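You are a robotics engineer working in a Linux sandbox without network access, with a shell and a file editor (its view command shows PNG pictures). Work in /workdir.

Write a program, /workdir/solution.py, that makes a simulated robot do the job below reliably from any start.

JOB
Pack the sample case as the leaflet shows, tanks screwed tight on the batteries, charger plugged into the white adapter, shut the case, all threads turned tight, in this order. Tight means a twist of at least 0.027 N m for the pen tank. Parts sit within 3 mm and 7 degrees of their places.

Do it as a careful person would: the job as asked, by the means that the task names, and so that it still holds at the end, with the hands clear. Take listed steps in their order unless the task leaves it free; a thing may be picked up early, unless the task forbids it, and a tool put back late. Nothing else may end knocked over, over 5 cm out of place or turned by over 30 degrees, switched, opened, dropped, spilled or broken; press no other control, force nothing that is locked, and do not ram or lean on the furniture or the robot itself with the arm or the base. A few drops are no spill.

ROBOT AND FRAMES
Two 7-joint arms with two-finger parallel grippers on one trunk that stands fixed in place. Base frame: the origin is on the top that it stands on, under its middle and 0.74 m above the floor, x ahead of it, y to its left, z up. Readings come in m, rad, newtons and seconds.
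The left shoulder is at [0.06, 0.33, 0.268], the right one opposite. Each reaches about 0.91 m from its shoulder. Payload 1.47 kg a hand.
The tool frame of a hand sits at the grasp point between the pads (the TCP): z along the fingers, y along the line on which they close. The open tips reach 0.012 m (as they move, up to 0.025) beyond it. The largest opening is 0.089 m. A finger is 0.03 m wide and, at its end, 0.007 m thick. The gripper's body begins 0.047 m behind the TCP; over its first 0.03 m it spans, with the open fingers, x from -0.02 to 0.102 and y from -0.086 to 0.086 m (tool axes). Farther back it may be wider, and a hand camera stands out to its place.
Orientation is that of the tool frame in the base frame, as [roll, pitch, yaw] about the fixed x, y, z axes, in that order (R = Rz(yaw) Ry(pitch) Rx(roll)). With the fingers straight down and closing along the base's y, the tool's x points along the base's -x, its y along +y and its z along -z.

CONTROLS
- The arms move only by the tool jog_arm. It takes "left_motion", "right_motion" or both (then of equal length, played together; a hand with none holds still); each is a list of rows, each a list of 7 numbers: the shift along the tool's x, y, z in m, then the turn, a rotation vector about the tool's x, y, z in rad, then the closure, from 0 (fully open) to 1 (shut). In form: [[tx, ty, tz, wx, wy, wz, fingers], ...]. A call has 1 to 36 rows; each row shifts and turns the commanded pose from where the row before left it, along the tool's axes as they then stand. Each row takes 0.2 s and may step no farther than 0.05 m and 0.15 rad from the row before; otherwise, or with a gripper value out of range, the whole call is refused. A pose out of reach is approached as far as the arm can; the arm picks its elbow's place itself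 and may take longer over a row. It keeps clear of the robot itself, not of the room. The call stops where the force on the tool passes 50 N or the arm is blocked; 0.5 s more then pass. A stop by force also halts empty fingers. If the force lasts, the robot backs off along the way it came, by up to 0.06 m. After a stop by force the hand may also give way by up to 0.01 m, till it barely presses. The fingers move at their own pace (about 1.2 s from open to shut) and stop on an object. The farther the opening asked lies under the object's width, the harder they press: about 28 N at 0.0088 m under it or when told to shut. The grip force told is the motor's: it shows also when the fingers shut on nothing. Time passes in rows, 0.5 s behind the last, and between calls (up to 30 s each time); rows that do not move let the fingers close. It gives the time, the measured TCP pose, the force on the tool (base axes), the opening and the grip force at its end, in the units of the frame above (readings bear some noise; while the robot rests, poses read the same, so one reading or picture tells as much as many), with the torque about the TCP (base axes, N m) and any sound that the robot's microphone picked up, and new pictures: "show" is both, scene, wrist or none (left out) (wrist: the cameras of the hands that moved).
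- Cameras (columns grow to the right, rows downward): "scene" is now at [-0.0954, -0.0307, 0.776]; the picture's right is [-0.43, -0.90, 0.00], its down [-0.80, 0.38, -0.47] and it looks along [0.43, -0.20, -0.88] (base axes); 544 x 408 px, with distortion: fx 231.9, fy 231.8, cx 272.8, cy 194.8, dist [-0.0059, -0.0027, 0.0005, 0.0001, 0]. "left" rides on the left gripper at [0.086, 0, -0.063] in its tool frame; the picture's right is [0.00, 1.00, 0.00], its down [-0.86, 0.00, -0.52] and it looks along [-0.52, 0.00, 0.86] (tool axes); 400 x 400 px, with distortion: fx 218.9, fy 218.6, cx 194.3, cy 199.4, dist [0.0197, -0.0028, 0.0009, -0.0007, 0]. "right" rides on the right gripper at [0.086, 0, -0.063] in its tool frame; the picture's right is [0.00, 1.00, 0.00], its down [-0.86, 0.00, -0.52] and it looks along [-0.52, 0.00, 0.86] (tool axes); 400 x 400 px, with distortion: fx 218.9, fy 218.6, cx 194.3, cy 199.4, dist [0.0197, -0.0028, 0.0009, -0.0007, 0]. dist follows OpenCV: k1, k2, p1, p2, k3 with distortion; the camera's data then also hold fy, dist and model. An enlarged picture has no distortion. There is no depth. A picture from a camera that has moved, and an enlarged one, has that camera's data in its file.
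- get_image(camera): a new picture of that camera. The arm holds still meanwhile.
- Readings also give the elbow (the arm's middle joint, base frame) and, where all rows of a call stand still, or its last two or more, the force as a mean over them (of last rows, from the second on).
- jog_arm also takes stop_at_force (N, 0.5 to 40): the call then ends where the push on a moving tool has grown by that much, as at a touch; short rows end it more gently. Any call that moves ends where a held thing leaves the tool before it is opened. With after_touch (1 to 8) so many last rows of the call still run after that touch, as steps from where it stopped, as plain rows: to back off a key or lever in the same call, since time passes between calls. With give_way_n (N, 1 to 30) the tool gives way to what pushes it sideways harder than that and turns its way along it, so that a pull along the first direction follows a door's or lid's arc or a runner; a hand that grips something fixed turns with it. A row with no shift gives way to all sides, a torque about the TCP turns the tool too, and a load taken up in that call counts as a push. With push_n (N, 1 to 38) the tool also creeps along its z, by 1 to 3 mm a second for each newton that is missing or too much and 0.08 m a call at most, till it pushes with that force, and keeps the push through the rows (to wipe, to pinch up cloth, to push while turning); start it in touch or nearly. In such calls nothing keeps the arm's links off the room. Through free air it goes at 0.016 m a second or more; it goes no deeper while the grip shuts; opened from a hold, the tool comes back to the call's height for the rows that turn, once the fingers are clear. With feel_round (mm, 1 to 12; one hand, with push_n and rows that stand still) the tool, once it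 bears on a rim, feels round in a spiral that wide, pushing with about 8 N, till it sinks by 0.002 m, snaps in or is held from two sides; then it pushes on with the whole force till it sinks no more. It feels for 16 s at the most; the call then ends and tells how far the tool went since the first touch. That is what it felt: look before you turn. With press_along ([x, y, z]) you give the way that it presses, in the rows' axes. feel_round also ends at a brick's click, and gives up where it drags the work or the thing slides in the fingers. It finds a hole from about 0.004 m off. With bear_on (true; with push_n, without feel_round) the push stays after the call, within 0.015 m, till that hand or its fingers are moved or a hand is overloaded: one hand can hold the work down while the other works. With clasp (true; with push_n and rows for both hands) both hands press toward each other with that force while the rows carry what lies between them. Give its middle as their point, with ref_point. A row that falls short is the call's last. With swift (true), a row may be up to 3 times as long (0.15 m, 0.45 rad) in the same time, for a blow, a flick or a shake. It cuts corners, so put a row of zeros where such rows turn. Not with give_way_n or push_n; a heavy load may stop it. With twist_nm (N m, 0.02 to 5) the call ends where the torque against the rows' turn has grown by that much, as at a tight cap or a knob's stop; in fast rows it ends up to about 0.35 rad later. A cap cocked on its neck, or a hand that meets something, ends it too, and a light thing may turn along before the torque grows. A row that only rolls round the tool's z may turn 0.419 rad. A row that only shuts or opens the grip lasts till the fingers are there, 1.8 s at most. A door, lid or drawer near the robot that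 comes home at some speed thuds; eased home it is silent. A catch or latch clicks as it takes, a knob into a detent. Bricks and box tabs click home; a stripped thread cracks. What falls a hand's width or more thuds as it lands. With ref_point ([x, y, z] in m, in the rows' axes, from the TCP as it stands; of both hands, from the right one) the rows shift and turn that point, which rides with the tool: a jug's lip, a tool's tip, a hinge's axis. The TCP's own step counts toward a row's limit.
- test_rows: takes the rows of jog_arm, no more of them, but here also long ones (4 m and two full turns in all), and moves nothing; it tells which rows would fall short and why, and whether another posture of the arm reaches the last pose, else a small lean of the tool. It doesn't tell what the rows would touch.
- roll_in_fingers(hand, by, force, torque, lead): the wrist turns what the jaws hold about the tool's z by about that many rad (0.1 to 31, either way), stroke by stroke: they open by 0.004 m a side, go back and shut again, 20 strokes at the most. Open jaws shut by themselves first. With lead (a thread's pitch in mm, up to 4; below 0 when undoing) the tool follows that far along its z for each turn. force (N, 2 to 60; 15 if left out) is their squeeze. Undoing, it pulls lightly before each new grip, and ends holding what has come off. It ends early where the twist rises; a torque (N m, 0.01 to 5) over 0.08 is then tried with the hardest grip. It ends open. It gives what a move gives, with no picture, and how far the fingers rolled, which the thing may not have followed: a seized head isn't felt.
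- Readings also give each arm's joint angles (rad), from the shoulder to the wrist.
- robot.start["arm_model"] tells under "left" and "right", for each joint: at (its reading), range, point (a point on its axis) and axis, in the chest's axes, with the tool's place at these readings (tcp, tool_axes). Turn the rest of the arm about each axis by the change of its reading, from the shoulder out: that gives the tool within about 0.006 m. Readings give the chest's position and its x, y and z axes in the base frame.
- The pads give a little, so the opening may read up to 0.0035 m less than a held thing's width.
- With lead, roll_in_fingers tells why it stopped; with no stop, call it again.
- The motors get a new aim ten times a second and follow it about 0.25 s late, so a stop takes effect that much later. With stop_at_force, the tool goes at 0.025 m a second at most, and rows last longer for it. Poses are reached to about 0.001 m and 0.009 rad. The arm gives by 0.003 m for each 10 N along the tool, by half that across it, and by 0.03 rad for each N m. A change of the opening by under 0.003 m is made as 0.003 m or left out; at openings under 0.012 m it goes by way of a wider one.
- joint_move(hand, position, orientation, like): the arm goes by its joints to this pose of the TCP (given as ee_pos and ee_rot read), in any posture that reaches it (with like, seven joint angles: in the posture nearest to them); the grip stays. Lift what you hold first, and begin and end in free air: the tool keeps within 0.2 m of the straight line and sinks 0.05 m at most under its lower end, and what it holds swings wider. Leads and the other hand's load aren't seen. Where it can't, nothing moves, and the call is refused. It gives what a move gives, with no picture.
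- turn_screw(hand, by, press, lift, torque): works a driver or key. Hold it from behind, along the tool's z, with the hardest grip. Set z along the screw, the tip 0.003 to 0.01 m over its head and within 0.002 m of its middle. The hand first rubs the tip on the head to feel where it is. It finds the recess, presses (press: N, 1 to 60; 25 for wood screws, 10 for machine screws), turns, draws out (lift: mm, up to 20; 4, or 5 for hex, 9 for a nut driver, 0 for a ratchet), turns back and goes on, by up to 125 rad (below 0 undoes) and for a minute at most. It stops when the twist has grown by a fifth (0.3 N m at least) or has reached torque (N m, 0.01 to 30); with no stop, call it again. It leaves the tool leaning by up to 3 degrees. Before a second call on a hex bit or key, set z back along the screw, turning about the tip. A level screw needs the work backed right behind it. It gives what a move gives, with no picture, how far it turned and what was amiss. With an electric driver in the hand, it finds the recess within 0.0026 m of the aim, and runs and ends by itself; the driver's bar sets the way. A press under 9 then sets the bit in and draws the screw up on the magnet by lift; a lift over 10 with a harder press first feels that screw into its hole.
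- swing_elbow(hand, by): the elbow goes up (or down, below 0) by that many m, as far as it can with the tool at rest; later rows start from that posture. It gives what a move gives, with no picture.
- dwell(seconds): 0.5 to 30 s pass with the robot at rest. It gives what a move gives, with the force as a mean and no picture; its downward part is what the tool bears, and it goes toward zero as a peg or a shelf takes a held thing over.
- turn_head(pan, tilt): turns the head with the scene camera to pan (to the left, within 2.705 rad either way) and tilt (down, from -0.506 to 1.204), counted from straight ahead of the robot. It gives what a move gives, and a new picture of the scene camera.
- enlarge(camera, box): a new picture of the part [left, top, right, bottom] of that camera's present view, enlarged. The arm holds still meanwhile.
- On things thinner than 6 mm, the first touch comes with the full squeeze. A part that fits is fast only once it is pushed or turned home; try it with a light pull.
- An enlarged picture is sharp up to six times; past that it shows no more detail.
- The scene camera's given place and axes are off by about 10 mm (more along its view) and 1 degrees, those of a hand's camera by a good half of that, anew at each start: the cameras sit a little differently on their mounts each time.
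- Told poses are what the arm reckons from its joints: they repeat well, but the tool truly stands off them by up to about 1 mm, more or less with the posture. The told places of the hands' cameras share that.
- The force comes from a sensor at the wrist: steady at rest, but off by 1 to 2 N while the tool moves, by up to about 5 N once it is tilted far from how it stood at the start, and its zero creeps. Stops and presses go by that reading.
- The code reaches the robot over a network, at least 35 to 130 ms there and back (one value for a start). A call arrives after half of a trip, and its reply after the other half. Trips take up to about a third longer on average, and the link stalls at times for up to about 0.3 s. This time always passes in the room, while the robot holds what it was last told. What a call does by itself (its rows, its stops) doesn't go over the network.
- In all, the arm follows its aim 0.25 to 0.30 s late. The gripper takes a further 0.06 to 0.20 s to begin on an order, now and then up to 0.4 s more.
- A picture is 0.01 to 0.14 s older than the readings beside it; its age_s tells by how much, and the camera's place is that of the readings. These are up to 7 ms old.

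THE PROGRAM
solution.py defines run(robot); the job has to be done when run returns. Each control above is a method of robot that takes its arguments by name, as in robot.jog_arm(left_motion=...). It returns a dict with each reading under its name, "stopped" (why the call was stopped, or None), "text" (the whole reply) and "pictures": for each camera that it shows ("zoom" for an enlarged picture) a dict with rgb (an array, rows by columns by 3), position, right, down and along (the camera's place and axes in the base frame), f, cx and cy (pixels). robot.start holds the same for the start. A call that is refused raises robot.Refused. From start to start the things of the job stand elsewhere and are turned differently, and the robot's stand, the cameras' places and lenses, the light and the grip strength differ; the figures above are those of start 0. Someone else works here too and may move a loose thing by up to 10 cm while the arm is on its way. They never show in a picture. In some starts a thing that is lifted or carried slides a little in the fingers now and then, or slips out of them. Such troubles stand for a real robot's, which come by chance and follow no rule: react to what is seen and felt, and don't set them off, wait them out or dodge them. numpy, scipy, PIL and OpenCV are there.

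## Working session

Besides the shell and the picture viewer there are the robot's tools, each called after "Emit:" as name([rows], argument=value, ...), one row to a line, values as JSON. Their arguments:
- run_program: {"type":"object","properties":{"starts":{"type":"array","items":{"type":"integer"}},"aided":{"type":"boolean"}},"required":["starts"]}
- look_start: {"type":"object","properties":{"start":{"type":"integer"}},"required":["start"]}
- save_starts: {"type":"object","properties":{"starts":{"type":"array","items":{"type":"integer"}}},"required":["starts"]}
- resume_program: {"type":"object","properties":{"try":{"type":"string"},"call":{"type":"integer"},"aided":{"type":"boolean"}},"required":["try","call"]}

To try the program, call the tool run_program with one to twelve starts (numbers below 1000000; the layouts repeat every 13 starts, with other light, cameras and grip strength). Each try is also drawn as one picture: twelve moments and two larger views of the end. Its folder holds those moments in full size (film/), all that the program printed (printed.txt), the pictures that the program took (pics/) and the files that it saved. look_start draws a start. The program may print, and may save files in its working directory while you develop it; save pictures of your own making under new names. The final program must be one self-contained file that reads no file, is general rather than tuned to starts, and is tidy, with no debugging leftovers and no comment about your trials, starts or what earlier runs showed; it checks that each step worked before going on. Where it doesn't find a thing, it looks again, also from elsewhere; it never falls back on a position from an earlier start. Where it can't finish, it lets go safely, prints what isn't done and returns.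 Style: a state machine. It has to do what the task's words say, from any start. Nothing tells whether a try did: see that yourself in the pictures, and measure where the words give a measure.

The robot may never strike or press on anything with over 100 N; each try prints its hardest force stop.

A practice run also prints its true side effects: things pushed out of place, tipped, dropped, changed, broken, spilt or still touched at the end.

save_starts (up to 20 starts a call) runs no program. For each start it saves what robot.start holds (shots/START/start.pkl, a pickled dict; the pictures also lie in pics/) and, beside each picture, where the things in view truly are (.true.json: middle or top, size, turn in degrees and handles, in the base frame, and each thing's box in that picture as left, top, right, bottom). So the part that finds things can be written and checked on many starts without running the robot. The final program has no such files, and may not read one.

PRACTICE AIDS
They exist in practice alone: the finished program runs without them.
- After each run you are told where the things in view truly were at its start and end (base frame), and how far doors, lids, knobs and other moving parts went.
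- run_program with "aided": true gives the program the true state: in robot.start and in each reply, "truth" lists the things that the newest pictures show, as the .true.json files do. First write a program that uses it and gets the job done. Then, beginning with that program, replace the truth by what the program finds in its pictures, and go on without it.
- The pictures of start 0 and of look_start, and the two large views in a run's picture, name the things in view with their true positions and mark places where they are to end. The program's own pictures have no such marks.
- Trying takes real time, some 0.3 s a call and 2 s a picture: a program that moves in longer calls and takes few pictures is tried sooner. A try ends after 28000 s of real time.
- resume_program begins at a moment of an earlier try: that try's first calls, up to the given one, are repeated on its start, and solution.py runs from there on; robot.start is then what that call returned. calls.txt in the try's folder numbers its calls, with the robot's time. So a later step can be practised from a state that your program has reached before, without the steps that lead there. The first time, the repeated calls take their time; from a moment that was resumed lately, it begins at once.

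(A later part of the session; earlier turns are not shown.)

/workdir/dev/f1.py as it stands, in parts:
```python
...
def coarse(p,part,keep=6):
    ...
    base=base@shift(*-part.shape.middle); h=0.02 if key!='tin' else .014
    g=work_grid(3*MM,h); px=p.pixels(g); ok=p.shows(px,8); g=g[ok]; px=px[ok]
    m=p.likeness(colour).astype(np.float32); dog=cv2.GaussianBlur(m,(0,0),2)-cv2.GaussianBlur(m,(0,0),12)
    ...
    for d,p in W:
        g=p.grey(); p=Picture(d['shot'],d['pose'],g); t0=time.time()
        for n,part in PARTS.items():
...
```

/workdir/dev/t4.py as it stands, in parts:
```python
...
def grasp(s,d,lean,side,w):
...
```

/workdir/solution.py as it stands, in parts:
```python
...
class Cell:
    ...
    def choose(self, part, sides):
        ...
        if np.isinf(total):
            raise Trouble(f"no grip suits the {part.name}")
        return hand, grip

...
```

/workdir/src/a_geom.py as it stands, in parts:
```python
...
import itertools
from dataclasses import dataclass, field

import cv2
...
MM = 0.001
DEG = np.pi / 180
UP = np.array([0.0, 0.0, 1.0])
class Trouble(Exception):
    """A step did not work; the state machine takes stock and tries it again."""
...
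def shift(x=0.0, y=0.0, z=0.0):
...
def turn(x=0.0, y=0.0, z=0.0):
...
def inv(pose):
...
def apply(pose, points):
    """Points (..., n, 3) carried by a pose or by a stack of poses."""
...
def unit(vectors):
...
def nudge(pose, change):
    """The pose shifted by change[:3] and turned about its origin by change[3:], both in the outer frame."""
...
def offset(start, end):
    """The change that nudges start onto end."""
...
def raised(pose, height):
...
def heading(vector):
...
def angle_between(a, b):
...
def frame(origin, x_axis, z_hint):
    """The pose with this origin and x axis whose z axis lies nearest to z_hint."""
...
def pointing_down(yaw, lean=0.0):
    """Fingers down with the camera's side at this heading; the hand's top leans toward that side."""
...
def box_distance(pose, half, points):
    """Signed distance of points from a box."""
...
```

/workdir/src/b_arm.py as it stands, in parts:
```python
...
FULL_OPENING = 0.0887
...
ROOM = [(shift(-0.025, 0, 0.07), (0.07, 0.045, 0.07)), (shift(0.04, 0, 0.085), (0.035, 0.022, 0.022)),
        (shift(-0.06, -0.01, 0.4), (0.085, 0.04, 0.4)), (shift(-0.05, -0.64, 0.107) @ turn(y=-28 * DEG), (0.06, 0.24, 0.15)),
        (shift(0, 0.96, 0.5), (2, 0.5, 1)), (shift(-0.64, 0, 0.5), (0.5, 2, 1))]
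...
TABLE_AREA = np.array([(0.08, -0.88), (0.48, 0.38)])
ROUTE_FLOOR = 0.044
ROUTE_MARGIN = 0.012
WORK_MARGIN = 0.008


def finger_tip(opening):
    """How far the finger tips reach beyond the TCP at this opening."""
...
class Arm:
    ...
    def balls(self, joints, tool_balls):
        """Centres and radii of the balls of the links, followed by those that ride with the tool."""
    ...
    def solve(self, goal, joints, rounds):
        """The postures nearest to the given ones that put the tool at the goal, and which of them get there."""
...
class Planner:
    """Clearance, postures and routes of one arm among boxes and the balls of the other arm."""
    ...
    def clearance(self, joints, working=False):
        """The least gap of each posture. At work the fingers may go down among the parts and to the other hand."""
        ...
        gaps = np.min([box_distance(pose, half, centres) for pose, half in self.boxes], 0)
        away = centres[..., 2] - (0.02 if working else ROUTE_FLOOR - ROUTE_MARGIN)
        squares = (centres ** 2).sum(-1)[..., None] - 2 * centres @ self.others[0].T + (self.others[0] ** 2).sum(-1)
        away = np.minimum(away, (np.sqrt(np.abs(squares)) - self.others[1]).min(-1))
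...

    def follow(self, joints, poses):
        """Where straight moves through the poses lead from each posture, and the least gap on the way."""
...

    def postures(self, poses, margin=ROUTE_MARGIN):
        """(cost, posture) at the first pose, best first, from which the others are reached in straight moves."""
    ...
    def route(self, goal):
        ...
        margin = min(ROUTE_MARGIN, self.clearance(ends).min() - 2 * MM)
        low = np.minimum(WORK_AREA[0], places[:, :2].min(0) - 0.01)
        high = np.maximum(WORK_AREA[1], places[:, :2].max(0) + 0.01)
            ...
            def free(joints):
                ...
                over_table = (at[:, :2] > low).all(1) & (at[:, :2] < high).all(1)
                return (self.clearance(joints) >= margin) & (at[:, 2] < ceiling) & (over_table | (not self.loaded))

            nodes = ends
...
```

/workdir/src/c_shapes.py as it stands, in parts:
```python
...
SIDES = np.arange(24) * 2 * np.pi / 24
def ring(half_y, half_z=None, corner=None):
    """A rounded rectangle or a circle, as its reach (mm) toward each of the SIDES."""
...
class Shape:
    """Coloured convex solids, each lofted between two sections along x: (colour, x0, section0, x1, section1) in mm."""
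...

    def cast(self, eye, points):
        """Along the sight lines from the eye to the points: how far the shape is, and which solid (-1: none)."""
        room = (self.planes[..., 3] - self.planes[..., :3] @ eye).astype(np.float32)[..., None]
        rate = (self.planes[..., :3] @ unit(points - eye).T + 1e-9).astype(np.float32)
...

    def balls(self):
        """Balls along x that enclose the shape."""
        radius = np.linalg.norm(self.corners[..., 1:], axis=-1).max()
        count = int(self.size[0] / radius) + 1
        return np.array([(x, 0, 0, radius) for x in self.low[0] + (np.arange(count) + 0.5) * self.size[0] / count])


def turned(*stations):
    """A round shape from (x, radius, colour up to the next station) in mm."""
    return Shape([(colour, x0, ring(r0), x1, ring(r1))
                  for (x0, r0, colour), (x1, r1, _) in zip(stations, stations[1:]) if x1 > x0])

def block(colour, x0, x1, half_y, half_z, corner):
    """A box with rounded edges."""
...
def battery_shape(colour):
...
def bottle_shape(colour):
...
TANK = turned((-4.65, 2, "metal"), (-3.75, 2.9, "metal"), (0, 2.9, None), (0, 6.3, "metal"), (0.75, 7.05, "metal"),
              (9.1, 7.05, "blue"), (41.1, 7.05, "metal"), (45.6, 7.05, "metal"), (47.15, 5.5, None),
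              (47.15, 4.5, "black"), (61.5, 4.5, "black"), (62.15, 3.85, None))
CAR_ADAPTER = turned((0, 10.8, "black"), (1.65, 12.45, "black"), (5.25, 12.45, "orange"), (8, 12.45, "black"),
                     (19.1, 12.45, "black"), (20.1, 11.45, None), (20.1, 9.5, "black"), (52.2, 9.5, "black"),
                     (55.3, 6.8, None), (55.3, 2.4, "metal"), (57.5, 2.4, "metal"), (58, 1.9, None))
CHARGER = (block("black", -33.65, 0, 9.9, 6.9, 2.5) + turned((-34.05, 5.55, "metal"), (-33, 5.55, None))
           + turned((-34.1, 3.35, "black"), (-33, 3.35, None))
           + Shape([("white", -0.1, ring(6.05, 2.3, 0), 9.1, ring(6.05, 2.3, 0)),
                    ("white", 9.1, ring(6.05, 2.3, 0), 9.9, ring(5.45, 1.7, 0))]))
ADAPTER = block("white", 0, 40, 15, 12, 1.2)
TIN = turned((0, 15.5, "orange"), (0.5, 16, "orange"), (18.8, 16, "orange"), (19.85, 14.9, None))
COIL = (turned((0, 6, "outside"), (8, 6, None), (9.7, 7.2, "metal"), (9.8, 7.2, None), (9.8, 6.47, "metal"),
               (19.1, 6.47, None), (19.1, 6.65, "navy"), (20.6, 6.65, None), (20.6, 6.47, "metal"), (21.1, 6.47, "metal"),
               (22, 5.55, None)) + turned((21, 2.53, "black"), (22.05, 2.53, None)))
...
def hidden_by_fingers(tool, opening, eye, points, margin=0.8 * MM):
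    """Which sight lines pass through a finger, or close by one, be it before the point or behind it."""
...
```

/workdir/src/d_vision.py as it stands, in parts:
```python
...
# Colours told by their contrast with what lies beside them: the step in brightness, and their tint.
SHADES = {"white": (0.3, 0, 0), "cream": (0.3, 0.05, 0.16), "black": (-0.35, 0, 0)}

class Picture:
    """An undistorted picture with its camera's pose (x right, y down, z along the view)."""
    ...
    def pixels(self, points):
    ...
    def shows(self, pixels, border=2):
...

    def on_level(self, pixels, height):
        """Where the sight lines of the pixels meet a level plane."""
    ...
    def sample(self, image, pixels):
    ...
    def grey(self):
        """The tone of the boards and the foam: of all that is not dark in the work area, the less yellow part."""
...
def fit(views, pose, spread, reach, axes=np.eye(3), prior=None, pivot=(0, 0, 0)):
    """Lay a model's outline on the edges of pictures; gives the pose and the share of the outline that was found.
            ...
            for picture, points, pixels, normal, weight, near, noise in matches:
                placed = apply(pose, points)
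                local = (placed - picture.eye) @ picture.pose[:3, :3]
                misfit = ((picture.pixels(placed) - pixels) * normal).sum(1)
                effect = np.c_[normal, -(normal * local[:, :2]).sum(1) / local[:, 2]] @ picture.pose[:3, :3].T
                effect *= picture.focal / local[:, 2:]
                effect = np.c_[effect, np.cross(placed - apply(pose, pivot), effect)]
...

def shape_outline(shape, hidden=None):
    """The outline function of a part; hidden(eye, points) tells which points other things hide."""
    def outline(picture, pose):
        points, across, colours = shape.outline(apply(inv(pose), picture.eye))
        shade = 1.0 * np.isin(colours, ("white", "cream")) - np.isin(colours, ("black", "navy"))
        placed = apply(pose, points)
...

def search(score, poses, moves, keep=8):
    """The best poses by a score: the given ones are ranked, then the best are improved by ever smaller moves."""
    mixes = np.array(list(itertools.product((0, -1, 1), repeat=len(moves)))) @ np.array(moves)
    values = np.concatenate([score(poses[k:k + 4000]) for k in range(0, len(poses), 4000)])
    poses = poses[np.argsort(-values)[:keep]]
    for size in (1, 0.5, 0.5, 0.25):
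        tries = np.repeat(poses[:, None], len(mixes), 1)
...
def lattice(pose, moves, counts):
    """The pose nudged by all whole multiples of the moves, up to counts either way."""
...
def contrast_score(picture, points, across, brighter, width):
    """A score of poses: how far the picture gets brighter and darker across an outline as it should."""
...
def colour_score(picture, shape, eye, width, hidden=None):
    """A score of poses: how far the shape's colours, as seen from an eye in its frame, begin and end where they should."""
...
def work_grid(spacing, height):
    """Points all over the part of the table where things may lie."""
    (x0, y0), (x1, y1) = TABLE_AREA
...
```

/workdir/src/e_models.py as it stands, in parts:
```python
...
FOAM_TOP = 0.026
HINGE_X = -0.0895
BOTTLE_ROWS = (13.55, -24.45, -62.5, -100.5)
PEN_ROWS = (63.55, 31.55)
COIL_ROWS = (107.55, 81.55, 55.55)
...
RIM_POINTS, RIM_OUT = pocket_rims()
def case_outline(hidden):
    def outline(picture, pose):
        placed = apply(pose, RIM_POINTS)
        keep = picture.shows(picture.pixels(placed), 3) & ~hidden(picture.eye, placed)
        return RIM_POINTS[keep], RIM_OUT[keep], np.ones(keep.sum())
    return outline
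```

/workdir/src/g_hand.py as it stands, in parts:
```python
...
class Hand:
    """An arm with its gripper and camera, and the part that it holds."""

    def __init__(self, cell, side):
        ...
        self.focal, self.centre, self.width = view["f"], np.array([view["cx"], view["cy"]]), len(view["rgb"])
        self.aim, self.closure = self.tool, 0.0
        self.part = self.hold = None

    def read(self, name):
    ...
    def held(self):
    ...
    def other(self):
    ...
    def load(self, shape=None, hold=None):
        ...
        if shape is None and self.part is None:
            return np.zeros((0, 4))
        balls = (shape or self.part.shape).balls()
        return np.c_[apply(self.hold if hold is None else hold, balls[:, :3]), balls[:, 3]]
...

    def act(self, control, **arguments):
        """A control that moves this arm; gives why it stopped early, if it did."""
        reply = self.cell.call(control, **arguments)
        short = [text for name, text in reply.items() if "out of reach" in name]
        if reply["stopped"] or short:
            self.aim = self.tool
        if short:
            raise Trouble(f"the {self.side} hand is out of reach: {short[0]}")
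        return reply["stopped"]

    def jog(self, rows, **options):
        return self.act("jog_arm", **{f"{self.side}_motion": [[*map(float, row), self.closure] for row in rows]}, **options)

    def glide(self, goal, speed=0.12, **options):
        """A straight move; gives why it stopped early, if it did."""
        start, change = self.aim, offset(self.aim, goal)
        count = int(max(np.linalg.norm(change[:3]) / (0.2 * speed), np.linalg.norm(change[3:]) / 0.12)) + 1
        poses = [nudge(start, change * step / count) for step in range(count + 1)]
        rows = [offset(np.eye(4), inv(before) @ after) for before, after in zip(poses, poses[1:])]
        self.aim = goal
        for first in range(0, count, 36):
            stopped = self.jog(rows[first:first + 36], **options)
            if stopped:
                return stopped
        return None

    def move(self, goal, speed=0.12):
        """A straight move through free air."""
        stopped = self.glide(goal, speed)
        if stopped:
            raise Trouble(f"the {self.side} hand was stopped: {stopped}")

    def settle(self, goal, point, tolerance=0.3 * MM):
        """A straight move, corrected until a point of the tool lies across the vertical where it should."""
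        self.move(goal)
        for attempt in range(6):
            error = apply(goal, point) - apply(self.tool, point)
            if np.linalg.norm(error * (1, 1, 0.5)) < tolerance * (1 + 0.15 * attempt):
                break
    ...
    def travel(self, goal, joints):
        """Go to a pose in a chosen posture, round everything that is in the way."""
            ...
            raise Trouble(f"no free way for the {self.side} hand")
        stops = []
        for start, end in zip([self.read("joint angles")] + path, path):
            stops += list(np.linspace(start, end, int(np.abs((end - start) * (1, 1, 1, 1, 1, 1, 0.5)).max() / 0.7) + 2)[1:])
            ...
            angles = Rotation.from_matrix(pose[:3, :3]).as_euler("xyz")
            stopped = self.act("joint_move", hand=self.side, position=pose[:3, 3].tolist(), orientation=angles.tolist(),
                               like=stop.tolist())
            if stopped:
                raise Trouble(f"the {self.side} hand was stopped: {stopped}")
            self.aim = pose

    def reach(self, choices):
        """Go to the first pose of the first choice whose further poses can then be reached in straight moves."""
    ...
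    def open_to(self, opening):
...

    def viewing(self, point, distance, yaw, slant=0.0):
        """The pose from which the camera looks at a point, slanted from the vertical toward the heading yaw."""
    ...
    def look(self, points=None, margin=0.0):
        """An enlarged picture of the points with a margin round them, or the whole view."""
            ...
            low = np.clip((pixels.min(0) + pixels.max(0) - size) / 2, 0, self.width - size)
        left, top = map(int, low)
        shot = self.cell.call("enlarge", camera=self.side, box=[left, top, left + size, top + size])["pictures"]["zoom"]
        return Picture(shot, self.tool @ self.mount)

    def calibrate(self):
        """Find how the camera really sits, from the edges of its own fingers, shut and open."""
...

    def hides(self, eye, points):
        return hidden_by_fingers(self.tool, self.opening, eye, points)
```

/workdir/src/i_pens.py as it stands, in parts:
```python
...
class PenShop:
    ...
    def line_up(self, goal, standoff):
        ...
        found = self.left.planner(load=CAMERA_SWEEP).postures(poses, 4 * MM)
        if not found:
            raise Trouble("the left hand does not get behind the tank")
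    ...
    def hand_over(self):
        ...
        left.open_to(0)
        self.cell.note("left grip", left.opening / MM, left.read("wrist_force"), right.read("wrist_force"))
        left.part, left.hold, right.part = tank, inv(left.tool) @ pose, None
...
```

```bash
cd /workdir; python3 - <<'E'
s=open('src/d_vision.py').read()
s=s.replace('"black": (-0.35, 0, 0)}','"black": (-0.2, 0, 0)}').replace('"white": (0.3, 0, 0), "cream": (0.3, 0.05, 0.16)','"white": (0.25, 0, 0), "cream": (0.25, 0.05, 0.16)')
open('src/d_vision.py','w').write(s)
s=open('src/c_shapes.py').read()
s=s.replace('''(20.6, 6.47, "metal"), (21.1, 6.47, "metal"),''','''(20.6, 6.47, "white"), (21.1, 6.47, "white"),''')
open('src/c_shapes.py','w').write(s)
s=open('dev/f1.py').read()
s=s.replace("g=g[ok]; px=px[ok]","ok&=~BLOCK(p,g); g=g[ok]; px=px[ok]")
s=s.replace("        g=p.grey();","""        case=fs[-1][0]['case']; lid=case@shift(HINGE_X)@turn(y=-98*DEG)@shift(.09,0,.011)
        def BLOCK(p,P):
            b=hidden_by_fingers(d['tool'],d['opening'],p.eye,P,6*MM)|(box_distance(case@shift(z=-.013),(.09,.125,.013),P)<.012)
            for t in np.linspace(0,.8,20): b|=box_distance(lid,(.09,.125,.011),P+t*(p.eye-P))<.008
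            return b
        g=p.grey();""")
open('dev/f1.py','w').write(s)
E
python3 dev/f1.py 019_start13 019_start15 019_start22 014_start3 018_start7 | grep -v bottle | grep -v purple
```

```text
tank 1           0.88/0.80(0.7,1) 0.86/0.79(0.5,2) 0.45/0.27(7.8,169) 0.38/0.29 0.27/0.30
car adapter      0.70/0.66(2.2,2) 0.43/0.49 0.33/0.50 0.32/0.57 0.31/0.56
adapter          1.00/1.00(2.7,179) 0.49/0.56(11.2,83) 0.40/0.45 0.37/0.55 0.32/0.50
charger          0.79/0.80(3.5,12) 0.58/0.63 0.57/0.65 0.56/0.64 0.49/0.68
tin              0.86/0.82(1.1,0) 0.61/0.04(3.8,0) 0.11/0.08 0.08/0.03 0.02/0.00
coil 1           0.99/0.51(1.0,0) 0.94/0.73(1.1,0) 0.93/0.62 0.93/0.57 0.92/0.63(1.0,0)
019_start13 1.9 s
white battery    0.96/0.84(1.4,0) 0.64/0.52 0.51/0.53 0.44/0.45 0.43/0.44
019_start13 3.5 s
tank 1           0.89/0.82(0.7,0) 0.87/0.90(0.7,0) 0.37/0.32(8.9,154) 0.32/0.27 0.23/0.19
car adapter      0.62/0.67(1.1,3) 0.42/0.53 0.37/0.54 0.31/0.53 0.29/0.60
adapter          1.00/1.00(2.2,178) 0.61/0.37 0.49/0.67 0.45/0.38 0.29/0.34
charger          0.83/0.75(1.5,1) 0.58/0.67 0.55/0.64 0.48/0.63 0.47/0.63
tin              0.82/0.65(1.4,0) 0.51/0.03(5.7,0) 0.19/0.04(6.7,0) 0.10/0.08 0.09/0.02
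coil 1           0.91/0.65 0.87/0.54(0.7,0) 0.85/0.57(1.1,0) 0.74/0.43(0.7,0) 0.74/0.53
019_start15 1.7 s
white battery    0.96/0.90(1.4,0) 0.61/0.57 0.58/0.59 0.45/0.46 0.44/0.48
019_start15 2.8 s
tank 1           0.87/0.75(0.0,0) 0.84/0.88(0.5,1) 0.34/0.28 0.33/0.30 0.29/0.27
car adapter      0.54/0.61(1.6,13) 0.40/0.53 0.38/0.59 0.32/0.52 0.32/0.46
adapter          1.00/0.99(2.2,178) 0.60/0.37 0.53/0.74 0.42/0.33 0.30/0.34
charger          0.71/0.78(3.0,12) 0.58/0.66 0.54/0.63 0.50/0.62 0.47/0.62
tin              0.83/0.67(1.5,0) 0.19/0.06(6.3,0) 0.08/0.02 0.08/0.07 0.03/0.01
coil 1           0.91/0.65(0.5,0) 0.86/0.67 0.83/0.56(0.0,0) 0.79/0.52 0.78/0.43(0.5,0)
019_start22 1.7 s
white battery    0.94/0.80(1.1,179) 0.87/0.56(3.9,1) 0.46/0.49 0.44/0.48 0.43/0.48
019_start22 3.0 s
tank 1           0.87/0.83(1.3,1) 0.86/0.77(2.3,0) 0.44/0.32(10.3,22) 0.33/0.30 0.30/0.27
car adapter      0.44/0.65 0.42/0.50 0.31/0.52 0.29/0.60 0.26/0.50
adapter          1.00/1.00(2.0,2) 0.49/0.38 0.49/0.61 0.32/0.39 0.30/0.36
charger          0.81/0.79(4.0,13) 0.55/0.63 0.54/0.63 0.51/0.65 0.51/0.62
tin              0.87/0.73(1.1,0) 0.28/0.06(6.5,0) 0.12/0.07 0.11/0.02 0.02/0.01
coil 1           1.00/0.74(0.9,0) 1.00/0.70(1.2,0) 1.00/0.51(1.2,0) 0.92/0.70 0.85/0.54
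014_start3 1.7 s
white battery    0.94/0.98(2.2,2) 0.86/0.59(4.0,179) 0.57/0.54 0.53/0.45 0.42/0.52
014_start3 2.9 s
tank 1           0.94/0.88(1.4,1) 0.94/0.93(0.5,1) 0.51/0.37(6.5,167) 0.35/0.30 0.28/0.26
car adapter      0.71/0.67(2.1,2) 0.56/0.55 0.35/0.56 0.29/0.54 0.26/0.46
adapter          1.00/1.00(1.4,1) 0.41/0.43 0.38/0.41 0.38/0.37 0.31/0.37
charger          0.77/0.72(4.1,10) 0.60/0.63 0.54/0.63 0.53/0.59 0.46/0.58
tin              0.89/0.65(0.7,0) 0.25/0.08(6.8,0) 0.08/0.02 0.07/0.06 0.02/0.01
coil 1           1.00/0.72(1.4,0) 1.00/0.65(0.0,0) 1.00/0.53(0.0,0) 0.89/0.60 0.85/0.68
018_start7 1.6 s
white battery    0.96/1.00(2.2,179) 0.77/0.60(4.6,179) 0.64/0.53 0.46/0.45 0.45/0.52
018_start7 2.8 s
```

```bash
cd /workdir; mkdir -p old; cp -r src old/src1; python3 - <<'E'
s=open('src/c_shapes.py').read()
a=s.index('    def balls(self):'); b=s.index('def turned(')
s=s[:a]+'''    def balls(self):
        """Balls along x that fill the shape."""
        radius = min(self.size.min(), self.size[0]) / 2
        count = int(self.size[0] / radius)
        return np.array([(x, 0, 0, radius) for x in np.linspace(self.low[0] + radius, self.high[0] - radius, count)])

    def points(self, pose):
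        return apply(pose, self.corners.reshape(-1, 3))


'''+s[b:]
s=s.replace('ADAPTER = block("white", 0, 40, 15, 12, 1.2)','ADAPTER = block("white", 0, 40, 15, 12, 1.2) + Shape([("hole", -0.05, ring(6.4, 2.65, 0), 1, ring(6.4, 2.65, 0))])')
open('src/c_shapes.py','w').write(s)

s=open('src/d_vision.py').read()
s=s.replace('np.isin(colours, ("black", "navy"))','np.isin(colours, ("black", "navy", "hole"))')
s+='''def match(picture, shape, pose, steps, counts, width, hidden, axes=np.eye(3), pivot=None):
    """The pose near the given one at which the shape's colours agree best with the picture, and its score.

    The pose is tried up to counts steps away: three shifts along the axes and three turns about the pivot.
    """
    to_pivot = shift(*(shape.middle if pivot is None else pivot))
    searched = np.nonzero(counts)[0]
    moves = (np.kron(np.eye(2), axes.T) * np.array(steps)[:, None])[searched]
    score = colour_score(picture, shape, apply(inv(pose), picture.eye), width,
                         lambda points: picture.conceals(apply(pose, points), hidden))
    poses, values = search(lambda poses: score(poses @ inv(to_pivot)),
                           lattice(pose @ to_pivot, moves, np.array(counts)[searched]), moves, 3)
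    return poses[0] @ inv(to_pivot), values[0]


def stitch(shots):
    """One shot from enlarged shots of the same view; the first is its top left part and the last its bottom right."""
    first, last = shots[0], shots[-1]
    size = [int(len(last["rgb"]) + first[key] - last[key]) - 2 for key in ("cx", "cy")]
    canvas = np.zeros((size[1], size[0], 3), np.uint8)
    for shot in shots:
        scale = first["f"] / shot["f"]
        onto = np.array([[scale, 0, first["cx"] - scale * shot["cx"]], [0, scale, first["cy"] - scale * shot["cy"]]])
        cv2.warpAffine(shot["rgb"], onto, size, canvas, cv2.INTER_LINEAR, cv2.BORDER_TRANSPARENT)
    return {**first, "rgb": canvas}


'''
s=s.replace('''    def on_level(self''','''    def conceals(self, points, hidden):
        """Which points lie outside the picture or, by hidden(eye, points), behind something."""
        return ~self.shows(self.pixels(points), 3) | hidden(self.eye, points)

    def on_level(self''')
s=s.replace('''def shape_outline(shape, hidden=None):''','''def shape_outline(shape, hidden):''')
s=s.replace('''        placed = apply(pose, points)
        keep = picture.shows(picture.pixels(placed), 3)
        if hidden:
            keep &= ~hidden(picture.eye, placed)
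''','''        keep = ~picture.conceals(apply(pose, points), hidden)
''')
open('src/d_vision.py','w').write(s)

s=open('src/e_models.py').read()
s=s.replace('''        placed = apply(pose, RIM_POINTS)
        keep = picture.shows(picture.pixels(placed), 3) & ~hidden(picture.eye, placed)
''','''        keep = ~picture.conceals(apply(pose, RIM_POINTS), hidden)
''')
open('src/e_models.py','w').write(s)

s=open('src/b_arm.py').read()
s=s.replace("ROUTE_FLOOR = 0.044\n","ROUTE_FLOOR = 0.045\n")
s=s.replace('''        away = centres[..., 2] - (0.02 if working else ROUTE_FLOOR - ROUTE_MARGIN)
''','''        away = centres[..., 2] - 0.02
''')
s=s.replace('''    def follow(self''','''    def lowest(self, joints):
        centres, radii = self.arm.balls(joints, self.tool_balls)
        return (centres[..., 2] - radii)[:, self.moving].min(1)

    def follow(self''')
s=s.replace('''        low = np.minimum(WORK''','''        floor = min(ROUTE_FLOOR, self.lowest(ends).min() - 2 * MM)
        low = np.minimum(WORK''')
s=s.replace('''                return (self.clearance(joints) >= margin) & (at[:, 2] < ceiling) & (over_table | (not self.loaded))
''','''                return ((self.clearance(joints) >= margin) & (self.lowest(joints) > floor) & (at[:, 2] < ceiling)
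                        & (over_table | (not self.loaded)))
''')
s=s.replace("WORK_MARGIN = 0.008\n","WORK_MARGIN = 0.008\nNO_LOAD = np.zeros((0, 4))\nNO_OTHER_ARM = np.full((1, 3), 9.0), np.zeros(1)\n")
open('src/b_arm.py','w').write(s)
E
cat > src/f_parts.py <<'E'
# ---------------------------------------------------------------- the parts

UPRIGHT = turn(y=-90 * DEG)
RACK_HEIGHT = 0.02
BOTTLE_COLOURS = ("red", "yellow", "green", "brown")
PEN_COLOURS = ("white", "purple")


def placed_at(x, y, z, yaw):
    """A pose from millimetres and degrees."""
    return shift(x * MM, y * MM, z * MM) @ turn(z=yaw * DEG)


@dataclass(eq=False)
class Grip:
    """A pose of the tool in a part's frame, the width between the pads there, and how much worse than the best it is."""
    pose: np.ndarray
    width: float
    drawback: float


def grips(width, *ways, base=np.eye(4), flipped=2.5):
    """Grips from above on something that lies along x, each with the camera toward either end.

    A way is (place of the finger's middle along x, depth of its lowest point under the axis, lean of the hand's top
    toward +x) in mm and degrees. The camera sees the part best from the side that the hand leans away from.
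    """
    found = []
    for flip, (rank, (place, depth, lean)) in itertools.product((1, -1), enumerate(ways)):
        side, lean = flip * (1 if lean <= 0 else -1), lean * DEG
        height = 4 + 12 * abs(np.sin(lean)) - 4 * np.cos(lean) - depth
        pose = shift(place * MM, 0, height * MM) @ pointing_down(np.pi * (side < 0), lean * side)
        found.append(Grip(base @ pose @ shift(z=-finger_tip(width * MM)), width * MM, 0.3 * rank + flipped * (flip < 0)))
    return found


@dataclass(eq=False)
class Part:
    """A thing to pack, and what is known of it.

    seat is its place in the case's frame, mate the part that is still to be joined to it, and pose where it last
    rested. mark tells its ends apart: a spot, the way that the spot faces, and a step from it onto plain colour.
    """
    name: str
    shape: Shape
    colour: str
    grips: list
    seat: np.ndarray = None
    mate: "Part" = None
    is_round: bool = True
    stands: bool = False
    mark: tuple = None
    spare_grips: list = field(default_factory=list)
    pose: np.ndarray = None
    loose: bool = False
    packed: bool = False

    @property
    def centre(self):
        return apply(self.pose, self.shape.middle)

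    def join_mate(self):
        self.shape, self.mate = self.shape + self.mate.shape, None


def make_parts():
    """The parts in the leaflet's order. The seats of pens and bottles are set once their tags have been read."""
    battery = grips(14, (-15.5, 6, -25), (-14, 7, -35), (-33.5, 4.5, 25), (-34, 6, 35))
    tank = grips(14, (27.5, 6, -25), (27, 6, -35), (27.5, 6, -15), flipped=np.inf)
    bottle = grips(19, (28.5, 5, -30), (29.5, 6, -35), (28, 4, -25), (30.5, 6, -45))
    adapter = Part("white adapter", ADAPTER, "white", grips(30, (18, 0, -55), (18, 0, -60), flipped=np.inf), is_round=False,
                   mark=((0, 0, 0), (-1, 0, 0), (0, 0, 0.007)),
                   spare_grips=grips(40, (0, 3, 0), (0, 3, -20), (0, 3, 20), (0, 3, -35), (0, 3, 35),
                                     base=placed_at(20, 0, 0, 90), flipped=0.5))
    parts = [Part(f"{colour} battery", battery_shape(colour), colour, battery, mate=Part(f"tank {number}", TANK, "blue", tank),
                  mark=((-0.016, 0, 0.007), UP, (0.006, 0, 0))) for number, colour in enumerate(PEN_COLOURS, 1)]
    parts += [Part("car adapter", CAR_ADAPTER, "black", grips(19.6, (45.5, 5, -25), (46.5, 5, -35)),
                   placed_at(27.55, 109.55, 1.7, -90)),
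              Part("charger", CHARGER, "black", grips(20, (-9, 4, -45), (-10, 4, -52), flipped=np.inf),
                   placed_at(-34.5, 57.6, 0.6, 180), adapter, is_round=False)]
    parts += [Part(f"{colour} bottle", bottle_shape(colour), colour, bottle) for colour in BOTTLE_COLOURS]
    parts += [Part("tin", TIN, "orange", grips(31.6, (6, 0, -40), (6, 0, -33), (6, 0, -48), base=shift(0.0095) @ inv(UPRIGHT)),
                   placed_at(-50.5, 100.6, -6.7, 180) @ UPRIGHT, stands=True)]
    parts += [Part(f"coil {number}", COIL, "white", grips(13, (0, 0, 0), base=shift(0.011) @ inv(UPRIGHT), flipped=0),
                   placed_at(63.5, y, -7.7, 90) @ UPRIGHT, stands=True) for number, y in enumerate(COIL_ROWS, 1)]
    return parts


E
python3 - <<'E'
s=open('/workdir/src/g_hand.py').read()
s=s.replace('''        self.aim, self.closure = self.tool, 0.0
        self.part = self.hold = None
''','''        self.aim, self.closure, self.grey = self.tool, 0.0, None
        self.entry = self.part = self.hold = self.held_width = None
''')
s=s.replace('''    """An arm with its gripper and camera, and the part that it holds."""
''','''    """An arm with its gripper and camera.

    aim is the commanded pose, entry the pose in free air from which the present work began, part what the hand
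    holds, and hold that part's pose in the tool frame.
    """
''')
s=s.replace("            return np.zeros((0, 4))\n","            return NO_LOAD\n")
a=s.index('    def act(self'); b=s.index('    def settle(')
s=s[:a]+'''    def act(self, control, **arguments):
        """A control that moves this arm; tells whether it ended at a touch or twist that it was told to stop at."""
        reply = self.cell.call(control, **arguments)
        short = [text for name, text in reply.items() if "out of reach" in name]
        if reply["stopped"] or short or "push_n" in arguments or control == "roll_in_fingers":
            self.aim = self.tool
        if short:
            raise Trouble(f"the {self.side} hand is out of reach: {short[0]}")
        if self.has_lost_part():
            raise Trouble(f"the {self.part.name} slipped out of the {self.side} hand")
        if reply["stopped"] and "asked" not in reply["stopped"]:
            raise Trouble(f"the {self.side} hand was stopped: {reply['stopped']}")
        return bool(reply["stopped"])

    def has_lost_part(self):
        return self.part is not None and self.opening < 0.4 * self.held_width

    def jog(self, rows, **options):
        return self.act("jog_arm", **{f"{self.side}_motion": [[*map(float, row), self.closure] for row in rows]}, **options)

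    def follow(self, poses, **options):
        """Move through poses that lie close together; tells whether a touch ended the move."""
        rows = [offset(np.eye(4), inv(before) @ after) for before, after in zip([self.aim] + poses, poses)]
        self.aim = poses[-1]
        return any(self.jog(rows[first:first + 36], **options) for first in range(0, len(rows), 36))

    def move(self, goal, speed=0.1, **options):
        """A straight move; tells whether a touch ended it."""
        change = offset(self.aim, goal)
        count = int(max(np.linalg.norm(change[:3]) / (0.2 * speed), np.linalg.norm(change[3:]) / 0.12)) + 1
        return self.follow([nudge(self.aim, change * step / count) for step in range(1, count + 1)], **options)

    def creep(self, goal, what):
        """A slow straight move close by other things, on which nothing should be touched."""
        if self.move(goal, 0.025, stop_at_force=6):
            raise Trouble(f"the {self.side} hand met something on its way to {what}")

'''+s[b:]
s=s.replace('''        """A straight move, corrected until a point of the tool lies across the vertical where it should."""
        self.move(goal)
''','''        """A short move, corrected until a point of the tool lies where it should."""
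        self.move(goal, 0.03)
''')
s=s.replace('''        stops = []
''','''        stops, self.entry = [], None
''')
s=s.replace('''            stopped = self.act("joint_move", hand=self.side, position=pose[:3, 3].tolist(), orientation=angles.tolist(),
                               like=stop.tolist())
            if stopped:
                raise Trouble(f"the {self.side} hand was stopped: {stopped}")
            self.aim = pose
''','''            self.act("joint_move", hand=self.side, position=pose[:3, 3].tolist(), orientation=angles.tolist(),
                     like=stop.tolist())
            self.aim = pose
        self.entry = goal
''')
s=s.replace('''    def viewing(self''','''    def grasp(self, part, pose, width):
        """Shut the fingers on a part that lies at this pose. The pads centre it and turn it parallel to themselves."""
        before = self.opening
        self.open_to(0)
        if abs(self.opening + MM - width) > 3 * MM:
            self.open_to(before)
            raise Trouble(f"the {self.side} hand did not get hold of the {part.name}")
        hold, flat = inv(self.tool) @ pose, np.array([1, 0, 1])
        square = frame(hold[:3, 3], hold[:3, 0] * flat, hold[:3, 2] * (flat if part.is_round else np.abs(hold[:3, 2]) > 0.2))
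        square[1, 3] -= apply(square, part.shape.middle)[1]
        self.part, self.hold, self.held_width = part, square, self.opening

    def release(self, gap):
        part, pose, self.part = self.part, self.held, None
        self.open_to(self.opening + 2 * gap)
        part.pose = pose

    def viewing(self''')
s=s.replace('''        left, top = map(int, low)
        shot = self.cell.call("enlarge", camera=self.side, box=[left, top, left + size, top + size])["pictures"]["zoom"]
        return Picture(shot, self.tool @ self.mount)
''','''        return self.develop(self.enlarge(*map(int, low), size))

    def overview(self):
        """Nearly the whole view, sharper than one picture shows it. The first one gives the camera's grey."""
        size = int(0.44 * self.width)
        starts = self.width // 2 + 4 - size, self.width // 2 - 4
        shot = stitch([self.enlarge(left, top, size) for top in starts for left in starts])
        if self.grey is None:
            self.grey = self.develop(shot).grey()
        return self.develop(shot)

    def enlarge(self, left, top, size):
        return self.cell.call("enlarge", camera=self.side, box=[left, top, left + size, top + size])["pictures"]["zoom"]

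    def develop(self, shot):
        return Picture(shot, self.tool @ self.mount, 0.0 if self.grey is None else self.grey)
''')
s=s.replace('''    def hides(self, eye, points):
        return hidden_by_fingers(self.tool, self.opening, eye, points)
''','''    def hides(self, eye, points, margin=0.8 * MM):
        return hidden_by_fingers(self.tool, self.opening, eye, points, margin)
''')
open('/workdir/src/g_hand.py','w').write(s)
E
```

```text
(no output)
```

```bash
cd /workdir; python3 - <<'E'
s=open('/workdir/src/g_hand.py').read()
a=s.index("        hold, flat = inv(self.tool) @ pose"); b=s.index("    def release(")
s=s[:a]+'''        hold = inv(self.tool) @ pose @ shift(*part.shape.middle)
        gripped_side = unit(hold[1, :3] * (0, 1, 1) if part.is_round else np.round(hold[1, :3]))
        hold = nudge(hold, np.r_[0, -hold[1, 3], 0, np.cross(hold[:3, :3] @ gripped_side, (0, 1, 0))])
        self.part, self.hold, self.held_width = part, hold @ shift(*-part.shape.middle), self.opening

'''+s[b:]
s=s.replace('''        part.pose = pose
''','''        part.pose, part.known = pose, True
''')
open('/workdir/src/g_hand.py','w').write(s)
s=open('/workdir/src/f_parts.py').read()
s=s.replace("    loose: bool = False\n","    known: bool = False\n    loose: bool = False\n")
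open('/workdir/src/f_parts.py','w').write(s)
s=open('/workdir/src/c_shapes.py').read()
s=s.replace('def cast(self, eye, points):','def cast(self, eye, points, grown=0.0):').replace('room = (self.planes[..., 3] - ','room = (self.planes[..., 3] + grown - ')
open('/workdir/src/c_shapes.py','w').write(s)
E
cat > src/h_cell.py <<'E'
# ---------------------------------------------------------------- the work cell

LID_LENGTH, LID_THICKNESS, LID_OPEN = 0.178, 0.022, 98.5 * DEG
PARKING = {"left": (0.41, 0.24, 0.16), "right": (0.38, -0.74, 0.16)}
HIGH_PARKING = (0.46, 0.31, 0.33)


class Cell:
    """The robot, its hands, and what is known of the case and the parts."""

    def __init__(self, robot):
        self.robot, self.readings, self.sounds = robot, dict(robot.start), []
        self.hands = {side: Hand(self, side) for side in ("left", "right")}
        self.items = make_parts()
        self.case, self.case_known = None, False

    def call(self, control, **arguments):
        try:
            reply = getattr(self.robot, control)(**arguments)
        except self.robot.Refused as refusal:
            raise Trouble(f"{control} was refused: {refusal}") from refusal
        self.readings.update(reply)
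        self.sounds += [reply["heard"]] if "heard" in reply else []
        return reply

    @property
    def parts(self):
        """The items to pack, and the parts that are still to be joined to them."""
        return self.items + [item.mate for item in self.items if item.mate]

    def holder(self, part):
        return next((hand for hand in self.hands.values() if hand.part is part), None)

    def whereabouts(self):
        """The pose of each part whose place is known."""
        return {part: self.holder(part).held if self.holder(part) else self.case @ part.seat if part.packed else part.pose
                for part in self.parts if part.known}

    def lid(self, angle=LID_OPEN):
        """The lid's frame: from the hinge, x along it and z out through its top."""
        return self.case @ shift(HINGE_X) @ turn(y=-angle)

    def lid_box(self):
        if self.case is None:
            return shift(0.2, -0.24, 0.1), (0.1, 0.18, 0.112)
        return self.lid() @ shift(0.09, 0, 0.011), (0.093, 0.126, 0.014)

    def obstacles(self):
        return ROOM + [self.lid_box()]

    def park(self, hand, busy=(0.3, -0.25)):
        """Take a hand out of the way of work at a place."""
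        place = np.array(PARKING[hand.side])
        if hand.side == "left" and np.linalg.norm(place[:2] - busy[:2]) < 0.22:
            place = np.array(HIGH_PARKING)
        if np.linalg.norm(hand.tool[:3, 3] - place) > 0.02:
            hand.reach([shift(*place) @ pointing_down(yaw * DEG)] for yaw in (0, -30, 30))

    def screen(self, but=None, margin=0.8 * MM):
        """A function of an eye and points: which sight lines pass through or close by a finger, or a held or packed part."""
        things = [(part.shape, inv(pose)) for part, pose in self.whereabouts().items()
                  if part is not but and (part.packed or self.holder(part))]
        fingers = [(hand.tool, hand.opening) for hand in self.hands.values()]

        def hidden(eye, points):
            behind = [hidden_by_fingers(tool, opening, eye, points, margin) for tool, opening in fingers]
            behind += [shape.cast(apply(to_shape, eye), apply(to_shape, points), margin)[1] >= 0 for shape, to_shape in things]
            return np.any(behind, 0)
        return hidden

    def measure_case(self, picture):
        outline = case_outline(self.screen(margin=2 * MM))
        level = shift(*self.case[:2, 3], FOAM_TOP) @ turn(z=heading(self.case[:3, 0]))
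        moves, share = np.eye(6)[[0, 1, 5]] * [[2 * MM], [2 * MM], [DEG]], 0.0
        if len(outline(picture, level)[0]) > 60:
            score = contrast_score(picture, *outline(picture, level), 1.5 * MM)
            start = search(score, lattice(level, moves, (5, 5, 3)), moves)[0][0]
            case, share = fit([(picture, outline)], start, [0.01, 0.01, 0.001, 0.003, 0.003, 0.1], 2 * MM)
        self.case_known = share > 0.75
        if not self.case_known:
            raise Trouble("the case is not where it was")
        self.case = case

    def measure_resting(self, picture, part):
        hidden = self.screen(part)
        counts = (6, 6, 0, 0, 0, 0 if part.stands else 3)
        start, score = match(picture, part.shape, part.pose, [2 * MM] * 3 + [4 * DEG] * 3, counts, 1.2 * MM, hidden)
        pose, share = fit([(picture, shape_outline(part.shape, hidden))], start, [5 * MM, 5 * MM, 0.5 * MM, 0.01, 0.01, 0.1],
                          2 * MM, pivot=part.shape.middle)
        self.note("resting", part.name, score, share)
        part.known = score > 0.3 and share > 0.5
        if not part.known:
            raise Trouble(f"the {part.name} is not where it was")
        part.pose = pose

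    def measure_held(self, hand, picture):
        """Find how a part lies between the pads; it may have slid along them or turned between them."""
        part, tool, hidden = hand.part, hand.tool, self.screen(hand.part)
        outline, axes = shape_outline(part.shape, hidden), tool[:3, :3]
        pivot = apply(inv(hand.hold), (0, 0, finger_tip(hand.opening) - 0.008))
        spread = [2 * MM, 0.3 * MM, MM, 0.005, 0.035, 0.005]
        pose, share = fit([(picture, outline)], hand.held, spread, 2 * MM, axes, pivot=pivot)
        if share < 0.8:
            start = match(picture, part.shape, hand.held, [1.5 * MM, 0, 2 * MM, 0, 6 * DEG, 0], (8, 0, 4, 0, 5, 0), MM,
                          hidden, axes, pivot)[0]
            slid, slid_share = fit([(picture, outline)], start, np.multiply(spread, (3, 1, 4, 1, 4, 1)), 2 * MM, axes, pivot=pivot)
            if slid_share > share + 0.1:
                pose, share = slid, slid_share
        self.note("held", part.name, share, offset(hand.hold @ shift(*pivot), inv(tool) @ pose @ shift(*pivot)) * [1e3, 1e3, 1e3, 57, 57, 57])
        if share < 0.45:
            raise Trouble(f"the {part.name} is not made out in the {hand.side} hand")
        hand.hold = inv(tool) @ pose

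    def check_hold(self, hand):
        self.measure_held(hand, hand.look(hand.part.shape.points(hand.held), 0.012))


E
cat > src/h_finder.py <<'E'
# ---------------------------------------------------------------- finding things

# Where a hand looks (x, y), and toward which side its camera stands back from there (degrees). Three views cover the work.
VIEWS = [("right", 0.29, -0.25, 0), ("right", 0.24, -0.55, 0), ("left", 0.26, 0.05, 0), ("left", 0.28, 0.2, -30),
         ("left", 0.28, -0.06, 35), ("right", 0.28, -0.42, -35), ("right", 0.28, -0.7, 30), ("right", 0.33, -0.1, -20)]
# Places on the table where a part may be put down for a while, the handiest first.
SPOTS = sorted(((x, y, 0.0) for x in np.arange(0.21, 0.4, 0.03) for y in np.arange(0.1, 0.32, 0.03)),
               key=lambda spot: np.hypot(spot[0] - 0.33, spot[1] - 0.24))


class Finder:
    """Searches overviews for the case, the parts and clear spots."""

    def __init__(self, cell):
        self.cell, self.clear = cell, {}

    def missing(self):
        return [part for part in self.cell.parts if not part.known]

    def visit(self, side, x, y, toward):
        hand = self.cell.hands[side]
        self.cell.park(hand.other, (x, y))
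        if hand.part is None:
            hand.open_to(FULL_OPENING)
        hand.reach([hand.viewing((x, y, RACK_HEIGHT), 0.31, (toward + swing) * DEG, slant * DEG)]
                   for slant in (30, 40) for swing in (0, -20, 20))
        return self.overview(hand)

    def overview(self, hand):
        """A picture and what hides things in it. The case is sought in it at once if its place is not known."""
        picture = hand.overview()
        if not self.cell.case_known:
            self.find_case(picture)
        hidden = self.cell.screen(margin=2 * MM)
        self.note_spots(picture, hidden)
        return picture, hidden

    def find_case(self, picture):
        cell, before = self.cell, self.cell.case
        places = work_grid(5 * MM, FOAM_TOP)
        places = places[picture.shows(picture.pixels(places))]
        tones = picture.sample(picture.tones, picture.pixels(places)[None])[0]
        places = places[(np.abs(np.diff(tones)).max(1) < 0.1) & (np.abs(tones.mean(1)) < 0.7)]
        if not len(places):
            return
        score = contrast_score(picture, RIM_POINTS[::7], RIM_OUT[::7], 1.0, 4 * MM)
        moves = np.eye(6)[[0, 1, 5]] * [[3 * MM], [3 * MM], [2 * DEG]]
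        poses = spread_out(places, [turn(z=yaw * DEG) for yaw in range(-72, 73, 4)])
        cell.case = search(score, poses, moves, 20)[0][0]
        try:
            cell.measure_case(picture)
            if before is None:
                self.read_tags(picture)
        except Trouble:
            cell.case, cell.case_known = before, False

    def read_tags(self, picture):
        """Give each bottle and pen the pocket that bears its colour."""
        def agreement(colour, x, y):
            spots = apply(self.cell.case, np.array([(x + dx, y + dy, 0) for dx in (-2, 0, 2) for dy in (-1, 1)]) * MM)
            return picture.sample(picture.likeness(colour), picture.pixels(spots)[None]).mean()

        rows = max(itertools.permutations(BOTTLE_ROWS),
                   key=lambda rows: sum(agreement(colour, -78.6, y) for colour, y in zip(BOTTLE_COLOURS, rows)))
        seats = {f"{colour} bottle": placed_at(-8.5, y, -0.2, 180) for colour, y in zip(BOTTLE_COLOURS, rows)}
        if min(agreement(colour, -78.6, y) for colour, y in zip(BOTTLE_COLOURS, rows)) < 0.1:
            raise Trouble("the tags cannot be read")
        rows = sorted(PEN_ROWS, key=lambda x: agreement("purple", x, -118.2))
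        seats |= {f"{colour} battery": placed_at(x, -31, -0.75, 90) for colour, x in zip(PEN_COLOURS, rows)}
        for item in self.cell.items:
            item.seat = seats.get(item.name, item.seat)

    def note_spots(self, picture, hidden):
        """A spot is clear where the picture shows no edge round it."""
        detail = np.abs(cv2.GaussianBlur(picture.tones, (0, 0), 2) - cv2.GaussianBlur(picture.tones, (0, 0), 5)).max(2)
        disc = np.array([(x, y, 0) for x in range(-40, 41, 2) for y in range(-40, 41, 2) if np.hypot(x, y) <= 40]) * MM
        for spot in SPOTS:
            if not picture.conceals(spot + disc[::10], hidden).any():
                self.clear[spot] = picture.sample(detail, picture.pixels(spot + disc)[None]).max() < 0.02

    def clear_spots(self, part):
        others = [other.shape.points(pose) for other, pose in self.cell.whereabouts().items()
                  if other is not part and not self.cell.holder(other)]
        return [spot for spot in SPOTS
                if self.clear.get(spot) and all(np.linalg.norm(points - spot, axis=1).min() > 0.05 for points in others)]

    def find_parts(self, views):
        """Look for all that is missing; the parts with strong colours first, as they rule places out for the others."""
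        for part in sorted(self.missing(), key=lambda part: (part.colour in SHADES, -part.shape.size[0])):
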